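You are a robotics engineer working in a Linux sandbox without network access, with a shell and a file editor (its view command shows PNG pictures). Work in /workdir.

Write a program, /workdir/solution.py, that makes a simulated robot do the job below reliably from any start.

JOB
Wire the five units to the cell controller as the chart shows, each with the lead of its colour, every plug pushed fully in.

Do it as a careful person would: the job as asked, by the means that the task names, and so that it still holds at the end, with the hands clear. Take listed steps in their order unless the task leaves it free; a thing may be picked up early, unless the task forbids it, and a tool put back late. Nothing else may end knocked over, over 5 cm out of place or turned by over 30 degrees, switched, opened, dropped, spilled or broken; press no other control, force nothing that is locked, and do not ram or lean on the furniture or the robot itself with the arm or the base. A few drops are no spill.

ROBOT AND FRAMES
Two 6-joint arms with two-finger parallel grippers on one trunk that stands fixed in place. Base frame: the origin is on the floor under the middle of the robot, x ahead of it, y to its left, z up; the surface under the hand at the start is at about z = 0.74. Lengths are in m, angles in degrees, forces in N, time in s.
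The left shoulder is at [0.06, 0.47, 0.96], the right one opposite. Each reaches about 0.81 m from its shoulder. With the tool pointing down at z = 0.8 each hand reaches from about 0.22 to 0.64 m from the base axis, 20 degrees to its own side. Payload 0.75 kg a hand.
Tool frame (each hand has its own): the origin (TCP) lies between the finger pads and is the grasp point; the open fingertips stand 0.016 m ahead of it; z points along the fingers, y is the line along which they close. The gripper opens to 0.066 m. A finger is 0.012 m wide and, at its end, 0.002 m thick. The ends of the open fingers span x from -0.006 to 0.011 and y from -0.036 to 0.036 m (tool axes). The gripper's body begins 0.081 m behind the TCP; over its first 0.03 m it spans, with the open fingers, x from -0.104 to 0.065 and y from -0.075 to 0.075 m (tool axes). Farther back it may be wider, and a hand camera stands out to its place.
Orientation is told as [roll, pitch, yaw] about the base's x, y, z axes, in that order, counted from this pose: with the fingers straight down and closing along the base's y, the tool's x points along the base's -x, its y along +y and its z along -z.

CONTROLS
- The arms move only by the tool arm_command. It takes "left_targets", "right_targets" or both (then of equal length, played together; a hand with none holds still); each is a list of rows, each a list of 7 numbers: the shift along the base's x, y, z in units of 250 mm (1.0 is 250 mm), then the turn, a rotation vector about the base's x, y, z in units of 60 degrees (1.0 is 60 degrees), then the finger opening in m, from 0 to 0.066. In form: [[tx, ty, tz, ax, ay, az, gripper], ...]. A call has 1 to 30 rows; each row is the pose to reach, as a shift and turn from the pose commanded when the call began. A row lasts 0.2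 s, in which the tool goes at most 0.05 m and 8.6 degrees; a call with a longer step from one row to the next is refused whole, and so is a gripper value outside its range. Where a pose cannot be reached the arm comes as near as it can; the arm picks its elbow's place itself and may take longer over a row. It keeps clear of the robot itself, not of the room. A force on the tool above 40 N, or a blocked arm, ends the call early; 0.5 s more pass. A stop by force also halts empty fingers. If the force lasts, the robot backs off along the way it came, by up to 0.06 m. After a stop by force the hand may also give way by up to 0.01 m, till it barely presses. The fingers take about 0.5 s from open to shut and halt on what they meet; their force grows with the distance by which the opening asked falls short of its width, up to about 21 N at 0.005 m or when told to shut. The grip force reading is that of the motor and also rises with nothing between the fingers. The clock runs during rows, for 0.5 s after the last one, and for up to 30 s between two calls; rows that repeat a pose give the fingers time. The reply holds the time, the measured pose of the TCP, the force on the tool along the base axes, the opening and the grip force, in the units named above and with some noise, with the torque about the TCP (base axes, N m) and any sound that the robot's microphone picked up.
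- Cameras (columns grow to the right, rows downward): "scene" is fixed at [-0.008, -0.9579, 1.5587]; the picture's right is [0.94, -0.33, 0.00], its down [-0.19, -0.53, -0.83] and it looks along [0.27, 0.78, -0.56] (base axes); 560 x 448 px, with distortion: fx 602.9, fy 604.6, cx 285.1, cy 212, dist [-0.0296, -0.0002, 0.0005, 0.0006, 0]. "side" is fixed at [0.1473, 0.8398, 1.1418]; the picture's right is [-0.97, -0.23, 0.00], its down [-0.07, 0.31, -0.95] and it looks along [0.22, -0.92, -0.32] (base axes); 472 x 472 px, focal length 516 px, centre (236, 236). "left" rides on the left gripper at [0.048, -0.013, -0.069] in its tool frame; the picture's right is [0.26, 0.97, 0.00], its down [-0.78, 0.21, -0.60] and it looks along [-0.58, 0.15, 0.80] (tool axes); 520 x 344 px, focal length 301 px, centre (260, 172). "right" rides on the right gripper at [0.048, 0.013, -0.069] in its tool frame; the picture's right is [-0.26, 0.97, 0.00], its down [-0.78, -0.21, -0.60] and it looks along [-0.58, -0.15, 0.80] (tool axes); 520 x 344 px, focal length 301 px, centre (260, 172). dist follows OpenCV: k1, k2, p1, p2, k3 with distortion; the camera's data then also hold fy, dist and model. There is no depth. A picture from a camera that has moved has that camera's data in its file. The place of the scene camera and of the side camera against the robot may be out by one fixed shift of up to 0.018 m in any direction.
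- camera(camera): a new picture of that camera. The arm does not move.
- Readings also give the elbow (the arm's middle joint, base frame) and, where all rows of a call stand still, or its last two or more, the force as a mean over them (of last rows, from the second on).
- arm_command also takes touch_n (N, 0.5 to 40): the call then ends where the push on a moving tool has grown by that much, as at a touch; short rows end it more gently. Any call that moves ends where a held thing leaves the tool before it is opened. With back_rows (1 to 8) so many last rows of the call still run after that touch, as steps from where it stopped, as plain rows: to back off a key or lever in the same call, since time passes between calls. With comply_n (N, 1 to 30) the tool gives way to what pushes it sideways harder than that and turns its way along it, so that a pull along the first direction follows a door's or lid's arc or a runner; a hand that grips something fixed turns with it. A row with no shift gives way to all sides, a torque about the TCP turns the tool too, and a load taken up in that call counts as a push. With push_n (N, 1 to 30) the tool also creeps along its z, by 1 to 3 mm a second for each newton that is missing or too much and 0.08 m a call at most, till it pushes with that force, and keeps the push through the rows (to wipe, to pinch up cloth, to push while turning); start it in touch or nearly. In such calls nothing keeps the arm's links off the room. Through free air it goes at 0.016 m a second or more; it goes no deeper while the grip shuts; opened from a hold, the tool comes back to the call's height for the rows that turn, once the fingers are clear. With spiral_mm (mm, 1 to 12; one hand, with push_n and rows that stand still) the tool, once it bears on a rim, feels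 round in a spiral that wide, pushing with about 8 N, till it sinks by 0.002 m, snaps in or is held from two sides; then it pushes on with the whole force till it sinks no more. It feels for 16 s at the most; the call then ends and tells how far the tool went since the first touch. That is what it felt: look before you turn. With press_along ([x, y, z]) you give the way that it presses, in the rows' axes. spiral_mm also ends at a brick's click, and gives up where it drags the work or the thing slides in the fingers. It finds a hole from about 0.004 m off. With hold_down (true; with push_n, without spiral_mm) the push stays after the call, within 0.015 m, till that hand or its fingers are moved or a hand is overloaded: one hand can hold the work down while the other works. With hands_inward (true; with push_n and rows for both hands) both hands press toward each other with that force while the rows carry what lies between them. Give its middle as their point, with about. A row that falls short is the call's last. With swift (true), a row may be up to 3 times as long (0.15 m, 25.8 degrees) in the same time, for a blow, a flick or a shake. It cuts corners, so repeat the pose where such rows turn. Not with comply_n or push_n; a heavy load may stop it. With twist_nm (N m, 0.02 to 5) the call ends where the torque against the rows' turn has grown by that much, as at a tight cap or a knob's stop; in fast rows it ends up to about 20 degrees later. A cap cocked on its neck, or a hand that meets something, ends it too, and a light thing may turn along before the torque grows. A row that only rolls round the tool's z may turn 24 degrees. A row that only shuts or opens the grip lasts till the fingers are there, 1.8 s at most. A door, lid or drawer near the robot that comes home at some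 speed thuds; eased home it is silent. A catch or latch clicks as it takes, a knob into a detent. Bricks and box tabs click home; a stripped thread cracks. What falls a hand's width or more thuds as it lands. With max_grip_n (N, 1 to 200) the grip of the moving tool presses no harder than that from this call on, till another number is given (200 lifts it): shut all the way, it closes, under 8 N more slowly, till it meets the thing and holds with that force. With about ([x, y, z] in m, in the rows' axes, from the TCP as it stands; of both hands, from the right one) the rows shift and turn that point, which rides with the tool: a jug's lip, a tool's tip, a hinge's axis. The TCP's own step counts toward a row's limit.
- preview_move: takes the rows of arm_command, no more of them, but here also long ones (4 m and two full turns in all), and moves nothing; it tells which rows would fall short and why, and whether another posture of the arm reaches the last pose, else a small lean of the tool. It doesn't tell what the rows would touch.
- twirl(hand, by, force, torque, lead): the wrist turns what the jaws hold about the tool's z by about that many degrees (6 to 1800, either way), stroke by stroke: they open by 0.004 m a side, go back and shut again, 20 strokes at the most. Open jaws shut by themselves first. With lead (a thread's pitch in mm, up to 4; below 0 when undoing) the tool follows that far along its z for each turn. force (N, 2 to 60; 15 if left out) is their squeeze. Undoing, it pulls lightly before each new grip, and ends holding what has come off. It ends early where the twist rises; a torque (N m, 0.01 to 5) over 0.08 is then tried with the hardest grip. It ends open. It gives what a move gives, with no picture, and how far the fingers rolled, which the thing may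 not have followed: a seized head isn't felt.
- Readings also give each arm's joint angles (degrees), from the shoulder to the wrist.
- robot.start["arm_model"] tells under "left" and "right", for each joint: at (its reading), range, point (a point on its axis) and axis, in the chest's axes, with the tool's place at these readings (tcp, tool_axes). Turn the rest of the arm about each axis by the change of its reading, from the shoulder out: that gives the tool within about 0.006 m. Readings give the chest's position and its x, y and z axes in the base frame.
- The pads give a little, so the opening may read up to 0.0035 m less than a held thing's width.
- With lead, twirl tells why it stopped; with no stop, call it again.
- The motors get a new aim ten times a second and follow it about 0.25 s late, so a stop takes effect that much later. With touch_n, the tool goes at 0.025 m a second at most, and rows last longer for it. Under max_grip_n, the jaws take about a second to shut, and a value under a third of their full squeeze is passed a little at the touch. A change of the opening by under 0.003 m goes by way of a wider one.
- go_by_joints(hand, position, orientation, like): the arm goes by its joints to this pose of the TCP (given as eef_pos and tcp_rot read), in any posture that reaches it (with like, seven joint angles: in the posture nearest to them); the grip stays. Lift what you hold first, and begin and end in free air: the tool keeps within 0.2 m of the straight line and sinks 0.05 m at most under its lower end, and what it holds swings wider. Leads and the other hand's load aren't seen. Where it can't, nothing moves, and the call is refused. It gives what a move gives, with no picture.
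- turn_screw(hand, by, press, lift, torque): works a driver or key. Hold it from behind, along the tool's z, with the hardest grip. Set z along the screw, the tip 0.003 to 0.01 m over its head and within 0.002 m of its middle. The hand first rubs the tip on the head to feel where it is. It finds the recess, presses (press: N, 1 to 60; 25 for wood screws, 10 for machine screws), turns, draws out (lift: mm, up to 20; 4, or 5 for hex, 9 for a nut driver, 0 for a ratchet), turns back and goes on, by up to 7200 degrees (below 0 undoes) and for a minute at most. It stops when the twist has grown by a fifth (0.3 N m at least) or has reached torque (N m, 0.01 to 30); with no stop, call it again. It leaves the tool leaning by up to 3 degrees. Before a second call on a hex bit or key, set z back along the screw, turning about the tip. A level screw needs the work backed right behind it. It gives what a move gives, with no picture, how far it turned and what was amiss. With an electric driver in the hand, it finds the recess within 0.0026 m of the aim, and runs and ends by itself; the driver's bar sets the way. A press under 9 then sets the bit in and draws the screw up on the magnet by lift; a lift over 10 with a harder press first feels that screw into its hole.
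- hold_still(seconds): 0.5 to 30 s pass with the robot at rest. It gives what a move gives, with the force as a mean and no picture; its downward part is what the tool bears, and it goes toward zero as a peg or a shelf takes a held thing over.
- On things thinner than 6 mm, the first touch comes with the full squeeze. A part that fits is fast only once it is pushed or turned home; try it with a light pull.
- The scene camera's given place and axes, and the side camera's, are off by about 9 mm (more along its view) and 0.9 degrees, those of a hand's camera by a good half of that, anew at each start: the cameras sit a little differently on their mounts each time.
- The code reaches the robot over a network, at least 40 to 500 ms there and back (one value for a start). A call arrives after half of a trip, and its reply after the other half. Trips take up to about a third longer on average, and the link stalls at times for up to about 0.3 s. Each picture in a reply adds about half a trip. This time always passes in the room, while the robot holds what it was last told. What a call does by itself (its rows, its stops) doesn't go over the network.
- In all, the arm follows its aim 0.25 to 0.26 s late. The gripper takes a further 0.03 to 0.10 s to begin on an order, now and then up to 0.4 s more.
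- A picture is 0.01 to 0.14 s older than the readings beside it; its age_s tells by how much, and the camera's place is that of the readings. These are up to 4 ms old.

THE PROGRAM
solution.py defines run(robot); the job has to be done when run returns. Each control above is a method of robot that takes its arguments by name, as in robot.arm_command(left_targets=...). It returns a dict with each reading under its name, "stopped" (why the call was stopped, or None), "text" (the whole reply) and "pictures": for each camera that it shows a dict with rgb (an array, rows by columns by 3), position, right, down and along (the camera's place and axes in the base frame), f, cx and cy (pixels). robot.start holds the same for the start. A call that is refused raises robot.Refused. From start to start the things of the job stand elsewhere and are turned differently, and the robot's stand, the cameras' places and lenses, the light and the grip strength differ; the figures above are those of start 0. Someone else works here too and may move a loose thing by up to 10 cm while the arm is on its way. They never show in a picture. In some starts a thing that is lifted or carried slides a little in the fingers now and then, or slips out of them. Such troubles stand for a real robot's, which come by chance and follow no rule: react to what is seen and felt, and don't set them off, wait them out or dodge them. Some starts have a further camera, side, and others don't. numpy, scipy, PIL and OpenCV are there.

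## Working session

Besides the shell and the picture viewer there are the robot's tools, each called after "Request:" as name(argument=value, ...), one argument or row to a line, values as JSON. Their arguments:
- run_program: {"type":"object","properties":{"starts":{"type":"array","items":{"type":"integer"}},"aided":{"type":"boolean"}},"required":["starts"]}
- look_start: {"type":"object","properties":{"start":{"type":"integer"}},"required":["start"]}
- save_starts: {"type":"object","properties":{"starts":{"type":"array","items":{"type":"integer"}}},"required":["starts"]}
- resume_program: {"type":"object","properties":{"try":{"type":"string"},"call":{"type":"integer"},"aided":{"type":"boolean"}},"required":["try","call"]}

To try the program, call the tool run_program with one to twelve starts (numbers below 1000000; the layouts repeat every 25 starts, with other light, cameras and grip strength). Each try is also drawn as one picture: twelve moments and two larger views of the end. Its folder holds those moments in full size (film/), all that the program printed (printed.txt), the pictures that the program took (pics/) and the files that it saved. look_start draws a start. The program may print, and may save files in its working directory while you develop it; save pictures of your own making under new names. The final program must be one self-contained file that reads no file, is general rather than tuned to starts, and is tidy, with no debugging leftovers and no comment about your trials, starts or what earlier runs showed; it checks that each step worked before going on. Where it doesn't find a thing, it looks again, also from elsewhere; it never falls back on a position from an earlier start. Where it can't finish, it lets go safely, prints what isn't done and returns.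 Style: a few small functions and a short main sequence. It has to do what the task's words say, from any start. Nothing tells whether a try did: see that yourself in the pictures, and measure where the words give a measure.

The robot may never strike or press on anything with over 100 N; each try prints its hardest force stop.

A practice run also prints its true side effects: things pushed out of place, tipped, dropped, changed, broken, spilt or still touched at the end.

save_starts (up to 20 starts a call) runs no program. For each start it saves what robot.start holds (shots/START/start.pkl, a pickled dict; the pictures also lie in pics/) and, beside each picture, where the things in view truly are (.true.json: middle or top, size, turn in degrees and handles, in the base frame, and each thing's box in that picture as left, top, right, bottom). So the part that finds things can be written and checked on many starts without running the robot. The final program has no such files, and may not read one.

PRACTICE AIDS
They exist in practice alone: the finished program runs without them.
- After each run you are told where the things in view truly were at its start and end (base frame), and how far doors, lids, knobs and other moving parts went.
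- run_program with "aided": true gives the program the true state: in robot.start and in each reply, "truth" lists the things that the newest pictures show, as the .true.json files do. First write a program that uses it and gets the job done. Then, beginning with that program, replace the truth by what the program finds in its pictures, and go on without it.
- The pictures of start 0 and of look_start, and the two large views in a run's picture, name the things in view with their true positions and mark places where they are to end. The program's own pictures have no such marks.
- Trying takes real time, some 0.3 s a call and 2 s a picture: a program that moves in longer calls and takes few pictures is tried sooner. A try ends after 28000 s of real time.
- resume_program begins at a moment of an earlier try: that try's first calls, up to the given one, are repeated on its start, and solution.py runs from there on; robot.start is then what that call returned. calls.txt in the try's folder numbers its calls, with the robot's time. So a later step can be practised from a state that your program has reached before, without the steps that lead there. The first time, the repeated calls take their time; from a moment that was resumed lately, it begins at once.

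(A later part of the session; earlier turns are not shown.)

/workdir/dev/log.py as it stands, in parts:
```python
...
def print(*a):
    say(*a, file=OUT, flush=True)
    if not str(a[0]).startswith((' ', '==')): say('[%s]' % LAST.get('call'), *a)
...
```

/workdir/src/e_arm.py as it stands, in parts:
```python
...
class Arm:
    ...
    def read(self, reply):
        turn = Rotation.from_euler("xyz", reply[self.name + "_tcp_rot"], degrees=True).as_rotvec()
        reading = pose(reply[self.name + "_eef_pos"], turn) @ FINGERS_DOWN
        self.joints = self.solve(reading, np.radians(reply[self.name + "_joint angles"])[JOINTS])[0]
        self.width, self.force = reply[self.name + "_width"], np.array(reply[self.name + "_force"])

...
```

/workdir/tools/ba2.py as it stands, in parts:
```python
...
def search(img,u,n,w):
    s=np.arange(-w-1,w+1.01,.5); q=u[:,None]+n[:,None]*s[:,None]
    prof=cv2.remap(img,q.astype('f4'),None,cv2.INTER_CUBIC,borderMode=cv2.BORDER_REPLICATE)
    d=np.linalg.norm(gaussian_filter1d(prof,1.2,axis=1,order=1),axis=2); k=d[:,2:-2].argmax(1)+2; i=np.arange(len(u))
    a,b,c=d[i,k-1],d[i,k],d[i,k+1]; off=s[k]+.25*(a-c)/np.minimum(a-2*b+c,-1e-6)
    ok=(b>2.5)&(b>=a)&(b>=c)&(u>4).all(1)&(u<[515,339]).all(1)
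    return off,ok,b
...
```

```bash
cd /workdir; diff old/v25/g_job.py old/v26/g_job.py 2>/dev/null | head -60; ls old/v26; cat > tools/gw.py <<'E'
import glob,re,sys
for f in sorted(glob.glob('runs/02[3-9]*/log.txt')+glob.glob('runs/03*/log.txt')):
    L=open(f).read().split('\n'); 
    idx=[i for i,l in enumerate(L) if l.startswith('== pick')]
    for i in idx:
        g=[];out='ok';ly=''
        for l in L[i+1:]:
            if l.startswith('== '): break
            m=re.match(r'\s+grip 0.0 (\S*) w (\S+)',l)
            if m: g.append((m[1],float(m[2])))
            if l.startswith('   lying'): ly=re.search(r'\[(.*?)\]',l)[1].split()[3:5]
            if l.startswith('Trying'): out=l[14:]
        if g and (g[0][1]>15.5 or 'caught' in out): print(f[5:-8].replace('start',''),int(f[14:-8])%25,re.search(r'call \d+ \w',L[i])[0][5:],L[i].split("'")[1][:3],L[i].split()[-1],[w for _,w in g],ly,out)
E
python tools/gw.py
```

```text
311,314c311,314
<     arm.move(shifted(hand, (0, 0, 0.006)), pace=0.006)
<     arm.move(hand, pace=0.006)
<     if arm.tool()[2, 3] > hand[2, 3] + 0.006:
<         return False
---
>     for above, blocked_at in ((0.006, 0.0105), (0, 0.006)):
>         arm.move(shifted(hand, (0, 0, above)), pace=0.006)
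>         if arm.tool()[2, 3] > hand[2, 3] + blocked_at:
>             return False
316a317,321
>     arm.grip(0.0, GENTLE_GRIP)
>     if arm.width > widest:
>         # The fingertips may be rubbing on the table.
>         arm.move(shifted(arm.tool(), (0, 0, 0.002)), pace=0.006)
>         arm.grip(0.0, 1.5 * GENTLE_GRIP)
319,321d323
<     for _ in range(2):
<         if arm.width > widest:
<             arm.grip(0.0, GENTLE_GRIP)
a_geom.py
b_view.py
c_plug.py
d_chart.py
e_arm.py
f_plan.py
g_job.py
023_179 4 175 r yel 0 [24.8] ['-0.2', '0.6'] the yellow plug could not be gripped
023_180 5 357 l red 0 [14.9, 14.1] ['-1.7', '0.3'] another lead was caught with the red plug
023_180 5 380 l red 1 [14.3, 13.6] ['-1.4', '0.7'] another lead was caught with the red plug
023_181 6 267 r bla 0 [20.7, 19.5] ['42.5', '9.2'] ok
023_183 8 72 r yel 0 [14.6, 13.8] ['-0.8', '0.9'] another lead was caught with the yellow plug
023_183 8 97 r yel 1 [14.6, 13.7] ['-0.2', '1.'] another lead was caught with the yellow plug
023_183 8 124 r yel 2 [14.4, 13.8] ['-0.9', '0.9'] another lead was caught with the yellow plug
023_183 8 281 r bla 0 [14.8, 14.1] ['-27.2', '2.7'] another lead was caught with the black plug
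023_183 8 606 r yel 4 [14.8, 13.7] ['-0.4', '1.1'] another lead was caught with the yellow plug
023_183 8 684 l blu 0 [27.4] ['-1.6', '0.1'] the blue plug could not be gripped
023_184 9 356 r bla 0 [22.3] ['-0.', '0.1'] the black plug could not be gripped
023_184 9 441 l red 0 [17.2] ['-0.8', '1.'] the red plug could not be gripped
023_187 12 116 l red 0 [21.0] ['-1.3', '0.6'] the red plug could not be gripped
023_193 18 263 r gre 0 [21.6] ['-2.6', '4.8'] the green plug could not be gripped
023_193 18 281 r gre 1 [18.0, 15.4] ['27.5', '1.5'] ok
024_204 4 247 r yel 0 [22.1, 22.1] ['-0.', '0.6'] the yellow plug could not be gripped
024_208 8 302 r yel 0 [17.3, 17.3] ['0.3', '1.1'] the yellow plug could not be gripped
024_209 9 350 l red 0 [17.1, 17.1] ['-0.2', '1.'] the red plug could not be gripped
024_210 10 391 r bla 1 [14.5, 13.8] ['-6.1', '6.6'] another lead was caught with the black plug
024_210 10 418 r bla 2 [14.8, 13.8] ['-0.2', '0.4'] another lead was caught with the black plug
024_210 10 512 l red 0 [18.4, 18.5] ['-1.5', '0.8'] the red plug could not be gripped
024_217 17 428 l blu 0 [20.6, 20.6] ['-0.4', '0.3'] the blue plug could not be gripped
024_222 22 228 r yel 0 [14.6, 13.9] ['0.6', '0.9'] another lead was caught with the yellow plug
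024_222 22 272 r yel 2 [14.4, 13.9] ['0.5', '0.8'] another lead was caught with the yellow plug
024_224 24 50 l blu 0 [30.1, 30.1] ['-0.8', '-0.3'] the blue plug could not be gripped
024_224 24 293 r bla 0 [17.9, 17.9] ['-0.6', '-0.4'] the black plug could not be gripped
024_224 24 370 r yel 0 [18.7, 18.7] ['0.3', '0.4'] the yellow plug could not be gripped
024_224 24 388 r yel 1 [14.6, 13.6] ['0.5', '0.3'] another lead was caught with the yellow plug
024_224 24 493 l blu 0 [31.5, 31.5] ['-1.2', '-0.8'] the blue plug could not be gripped
024_224 24 551 r blu 2 [16.9, 16.9] ['2.8', '1.1'] the blue plug could not be gripped
024_224 24 581 r blu 4 [16.9, 16.9] ['-0.4', '0.9'] the blue plug could not be gripped
024_224 24 701 l red 2 [17.0, 17.0] ['-0.6', '0.3'] the red plug could not be gripped
024_224 24 734 l red 4 [17.1, 17.1] ['-0.8', '0.1'] the red plug could not be gripped
024_224 24 760 l red 5 [17.7, 17.7] ['-0.8', '0.2'] the red plug could not be gripped
024_224 24 785 l red 0 [22.2, 21.8] ['-0.8', '0.2'] the red plug could not be gripped
024_224 24 835 r yel 2 [14.6, 13.7] ['0.4', '0.6'] another lead was caught with the yellow plug
025_243 18 490 l blu 0 [17.0, 17.0] ['-2.', '-0.6'] the blue plug could not be gripped
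025_249 24 121 l blu 0 [28.6, 28.6] ['-0.5', '0.5'] the blue plug could not be gripped
025_249 24 293 r yel 0 [17.0, 17.0] ['0.8', '0.1'] the yellow plug could not be gripped
025_249 24 367 r gre 0 [17.5, 17.1] ['-0.2', '0.6'] the green plug could not be gripped
025_249 24 524 l yel 0 [17.3, 17.1] ['-0.2', '0.5'] the yellow plug could not be gripped
026_225 0 112 l blu 0 [21.8, 14.6, 13.9] ['-1.8', '0.4'] ok
026_232 7 438 l blu 0 [22.4, 14.7, 14.0] ['-1.4', '-0.3'] ok
026_232 7 463 l blu 0 [22.7, 14.6, 13.7] ['-1.6', '-1.1'] ok
026_233 8 499 r yel 2 [18.1, 17.3] ['35.1', '23.1'] the yellow plug could not be gripped
026_235 10 46 l blu 0 [32.2, 14.6, 14.2] ['-1.2', '-0.8'] ok
026_235 10 71 l blu 0 [31.4, 14.4, 14.1] ['-1.1', '-0.9'] ok
026_236 11 223 r yel 0 [21.4, 14.6, 13.8] ['0.9', '0.9'] ok
026_237 12 235 l yel 0 [14.3, 13.8] ['-1.5', '1.'] another lead was caught with the yellow plug
026_237 12 262 l yel 1 [14.7, 13.9] ['-1.7', '0.6'] another lead was caught with the yellow plug
026_237 12 292 l yel 2 [14.5, 14.0] ['-1.7', '0.8'] another lead was caught with the yellow plug
026_238 13 472 l blu 0 [18.7, 14.6, 14.0] ['-0.9', '0.2'] ok
026_238 13 496 l blu 0 [18.4, 14.3, 13.9] ['-0.9', '-0.5'] ok
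026_246 21 38 l blu 0 [27.8, 14.6, 14.0] ['-0.2', '0.2'] ok
027_149 24 120 r yel 0 [16.3, 15.9, 14.3] ['0.3', '0.4'] another lead was caught with the yellow plug
```

```bash
cd /workdir; python - <<'E'
import glob,re,collections
C=collections.Counter(); P=collections.Counter()
for f in sorted(glob.glob('runs/02[3-9]*/log.txt')):
    ctx=''
    for l in open(f):
        if l.startswith('== '): ctx=l.split()[1]
        m=re.match(r'\s+grip 0.0 5 w (\S+)',l)
        if m: (C if ctx=='pick' else P)[float(m[1])]+=1
print(sorted(C.items())); print(sorted(P.items()))
E
grep -n "_WIDTH" src/*.py; cat src/e_arm.py
```

```text
[(0.1, 1), (13.5, 1), (14.1, 4), (14.2, 10), (14.3, 38), (14.4, 85), (14.5, 130), (14.6, 150), (14.7, 128), (14.8, 97), (14.9, 46), (15.0, 11), (15.1, 3), (15.4, 1), (16.3, 1), (16.9, 4), (17.0, 6), (17.1, 6), (17.2, 1), (17.3, 3), (17.5, 1), (17.7, 2), (17.9, 2), (18.0, 1), (18.1, 1), (18.4, 2), (18.5, 1), (18.7, 3), (20.6, 2), (20.7, 1), (21.0, 1), (21.4, 1), (21.6, 1), (21.8, 2), (22.1, 2), (22.2, 1), (22.3, 1), (22.4, 1), (22.7, 1), (24.8, 1), (27.4, 1), (27.8, 1), (28.6, 2), (30.1, 2), (31.4, 1), (31.5, 2), (32.2, 1)]
[(14.4, 7), (14.5, 4), (14.6, 8), (14.7, 12), (14.8, 9), (14.9, 3), (15.0, 3), (15.1, 1), (15.2, 1), (15.3, 3), (15.5, 2), (16.0, 1), (17.2, 1)]
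src/g_job.py:11:LEAST_WIDTH, FLAT_WIDTH, EDGE_WIDTH = 0.012, 0.0158, 0.0208
src/g_job.py:267:    if not LEAST_WIDTH < arm.width < EDGE_WIDTH:
src/g_job.py:271:    rolls = [0] if arm.width < FLAT_WIDTH else np.radians([12, -12, 23, -23, 34, -34, 45])
src/g_job.py:319:def close_on(arm, plug, hand, widest=FLAT_WIDTH):
src/g_job.py:336:    return LEAST_WIDTH < arm.width < widest
src/g_job.py:442:    if not close_on(arm, plug, hand, EDGE_WIDTH if on_edge else FLAT_WIDTH):
src/g_job.py:634:        if not close_on(arm, plug, plug @ grasp(pitch), EDGE_WIDTH):


# ---------------------------------------------------------------- arms

JOINTS = [0, 1, 3, 4, 5, 6]
FINGERS_DOWN = pose(turn=(0, np.pi, 0))
# Half the width of the band in which a joint's friction holds it against its motor.
FRICTION = np.array([0.12, 1.08, 0.3, 0.15, 0.2, 0.03]) * DEG
EASY_JOINTS = np.radians([45, 30, 80, 0, 60, 45])
STIFFNESS = np.array([200, 130, 400, 50, 130, 10])
# An arm's calibration: the bench's x, y, z and yaw, six joint offsets, the hand's shift and turn.
FIRST_GUESS = np.r_[0.52, 0, 0.74, 0, np.zeros(12)]
FIRST_DOUBT = np.r_[0.012, 0.012, 0.003, 3 * DEG, np.array([1, 1, 1, 2.5, 2, 2.5]) * DEG, [0.002] * 3, [0.5 * DEG] * 3]
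DRIFT_PER_METRE = np.r_[np.zeros(4), [0.2 * DEG] * 6, [0.002] * 3, [0.5 * DEG] * 3]


class Arm:
    """One arm with its hand camera."""

    def __init__(self, robot, name, sounds):
        start, model = robot.start, robot.start["arm_model"][name]
        self.robot, self.name, self.sounds = robot, name, sounds
        self.side = 1 if name == "left" else -1
        chest = np.array(start["chest position"])
        self.zero = np.radians(model["at"])[JOINTS]
        self.range = np.radians(model["range"])[JOINTS]
        self.pivots = np.array(model["point"])[JOINTS] + chest
        self.axes = np.array(model["axis"])[JOINTS]
        self.axes /= norm(self.axes, axis=1)[:, None]
        self.rest = pose(model["tcp"] + chest, Rotation.from_matrix(np.transpose(model["tool_axes"])).as_rotvec())
        self.state, self.cover = FIRST_GUESS.copy(), np.diag(FIRST_DOUBT ** 2)
        self.read(start)
        self.command, self.slack = self.chain(self.joints)[0], np.zeros(6)
        self.opening = self.width
        picture = start["pictures"][name]
        self.white = np.median(picture["rgb"][:70, 150:370].reshape(-1, 3), 0)
        self.given_mount = inv(self.command) @ camera_pose(picture)
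        self.mount = fit_mount(View(picture, self.white), self.given_mount, self.width)[0]
        self.looked_from, self.held = self.tool(), None

    def chain(self, joints):
        """The tool's pose in the base frame by the arm's model, and its Jacobian."""
        frame, axes, pivots = np.eye(4), [], []
        for axis, pivot, angle in zip(self.axes, self.pivots, joints - self.zero):
            axes.append(frame[:3, :3] @ axis)
            pivots.append(apply(frame, pivot))
            turn = pose(turn=axis * angle)
            turn[:3, 3] = pivot - turn[:3, :3] @ pivot
            frame = frame @ turn
        frame = frame @ self.rest
        return frame, np.c_[np.cross(axes, frame[:3, 3] - pivots), axes].T

    def solve(self, goal, joints):
        """Joint angles near the given ones at which the model gives this pose; and the miss."""
        weights = np.array([1, 1, 1, 0.2, 0.2, 0.2])
        for _ in range(40):
            frame, jacobian = self.chain(joints)
            miss, jacobian = gap(goal, frame) * weights, jacobian * weights[:, None]
            step = np.linalg.solve(jacobian.T @ jacobian + 1e-4 * np.eye(6), jacobian.T @ miss)
            joints = np.clip(joints + step / max(1, abs(step).max() / 0.3), *self.range.T)
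            if norm(miss) < 2e-5:
                break
        return joints, norm(miss)

    def tool(self, state=None):
        """The tool's true pose in the bench frame."""
        x = self.state if state is None else state
        return inv(flat_pose(*x[:4])) @ self.chain(self.joints + x[4:10])[0] @ pose(x[10:13], x[13:])

    def joints_for(self, goal, near):
        x = self.state
        joints, miss = self.solve(flat_pose(*x[:4]) @ goal @ inv(pose(x[10:13], x[13:])), near + x[4:10])
        return joints - x[4:10], miss

    def strain(self, goal):
        """How awkward a pose is for the arm: stretched, or with a straight wrist. Infinite if out of reach."""
        joints, miss = self.joints_for(goal, EASY_JOINTS)
        elbow, roll, wrist = np.degrees(joints[2:5])
        if miss > 0.001 or elbow < 38 or wrist < 12:
            return np.inf
        return (max(65 - elbow, 0) / 15) ** 2 + (max(30 - wrist, 0) / 10) ** 2 + (roll / 90) ** 4

    def way_round(self, start, end):
        """For a long turn of the wrist, a pose halfway that keeps it within its range; else none."""
        joints = self.joints_for(end, EASY_JOINTS)[0]
        if abs(joints - self.joints)[-1] < 120 * DEG:
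            return []
        middle = inv(flat_pose(*self.state[:4])) @ self.chain((joints + self.joints) / 2)[0]
        middle[:3, 3] = (start[:3, 3] + end[:3, 3]) / 2
        return [middle]

    def in_base(self, frame):
        """Where the origin of a pose lies in the base frame."""
        return apply(flat_pose(*self.state[:4]), frame[:3, 3])

    def stretch(self, frame):
        """A quick estimate of the strain, by the distance from the shoulder."""
        return (max(norm((self.in_base(frame) - self.pivots[1])[:2]) - 0.56, 0) / 0.05) ** 2

    def read(self, reply):
        turn = Rotation.from_euler("xyz", reply[self.name + "_tcp_rot"], degrees=True).as_rotvec()
        reading = pose(reply[self.name + "_eef_pos"], turn) @ FINGERS_DOWN
        self.joints = self.solve(reading, np.radians(reply[self.name + "_joint angles"])[JOINTS])[0]
        self.width, self.force = reply[self.name + "_width"], np.array(reply[self.name + "_force"])

    def call(self, control, **arguments):
        """Use one of the robot's controls, and note what was heard."""
        try:
            reply = control(**arguments)
        except self.robot.Refused as refusal:
            raise Trouble(refusal) from refusal
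        self.sounds += str(reply.get("heard") or "").replace(",", " ").split()
        return reply

    def send(self, commands, **options):
        """Play a list of commanded poses; False if the robot stopped early."""
        rows, last = [], self.command
        for command in commands:
            step = gap(command, last)
            parts = int(max(norm(step[:3]) / 0.048, norm(step[3:]) / (8.2 * DEG))) + 1
            rows += [shifted(last, step * (k + 1) / parts) for k in range(parts)]
            last = command
        while rows:
            batch, rows = rows[:30], rows[30:]
            steps = [gap(row, self.command) / ([0.25] * 3 + [60 * DEG] * 3) for row in batch]
            targets = [[*map(float, step), float(self.opening)] for step in steps]
            reply = self.call(self.robot.arm_command, **{self.name + "_targets": targets}, **options)
            self.read(reply)
            self.command = batch[-1]
            if reply["stopped"]:
                self.command = self.chain(self.joints)[0]
                return False
        return True

    def move(self, *goals, pace=0.025, push=None):
        """Go through these poses on straight lines, leading each joint by its friction.

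        In contact, push is the force toward the equipment that the joints are also led by.
        """
        path, last = [self.joints], self.tool()
        for goal in goals:
            step = gap(goal, last)
            parts = int(max(norm(step[:3]) / pace, norm(step[3:]) / (6 * DEG))) + 1
            for k in range(parts):
                path.append(self.joints_for(shifted(last, step * (k + 1) / parts), path[-1])[0])
            last = goal
        ways = np.clip(np.diff(path, axis=0) * parts / (0.06 * DEG), -1, 1)
        aims = path[1:] + self.slack + ways * FRICTION
        if push:
            aims += push * self.chain(path[-1])[1][0] / STIFFNESS
        done = self.send([self.chain(aim)[0] for aim in aims] + [self.chain(aims[-1])[0]])
        if done and push is None:
            lead, went = aims[-1] - self.joints, self.joints - path[0]
            sliding = (abs(went) > 0.1 * DEG) & (abs(ways[-1]) == 1)
            slack = np.where(sliding, lead - ways[-1] * FRICTION, np.clip(self.slack, lead - FRICTION, lead + FRICTION))
            self.slack = self.slack + (slack - self.slack) * (1 if norm(went) > 8 * DEG else 0.7)
        return done

    def settle(self, goal, tolerance):
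        """Go slowly to a pose in free air, and once more if the tool comes to rest off it."""
        for _ in range(2):
            if norm(gap(goal, self.tool())[:3]) > tolerance:
                self.move(goal, pace=0.006)

    def grip(self, opening, force=200):
        self.opening = opening
        self.send([self.command] * 2, max_grip_n=force)

    def view(self):
        """A new picture, with the fingers and what they hold marked as not clear."""
        picture = self.call(self.robot.camera, camera=self.name)["pictures"][self.name]
        self.joints = self.solve(camera_pose(picture) @ inv(self.given_mount), self.joints)[0]
        view = View(picture, self.white)
        view.camera = self.tool() @ self.mount
        hide_fingers(view, self.mount, self.width)
        if self.held is not None:
            hide_plug(view, self.tool() @ self.held)
        return view

    def show_plugs(self, view):
        """The same picture with only the fingers marked as not clear."""
        view.clear[:] = 1
        hide_fingers(view, self.mount, self.width)
        return view

    def locate(self, view, sockets):
        """Update the calibration by the boxes and these free sockets in a new picture."""
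        step = gap(self.tool(), self.looked_from)
        self.cover = self.cover + np.diag(DRIFT_PER_METRE ** 2) * (0.01 + norm(step[:3]) + 0.2 * norm(step[3:]))
        self.state, self.cover = fit_equipment(
            view, lambda x: self.tool(x) @ self.mount, self.state, self.cover, sockets)
        self.looked_from = self.tool()
```

```bash
cd /workdir; python - <<'E'
import cv2,numpy as np
ims=[cv2.imread(f'runs/027_start{s}/film.png')[600:] for s in (112,117,123,121)]
cv2.imwrite('view/a.png',np.vstack(ims))
E
```

```text
(no output)
```

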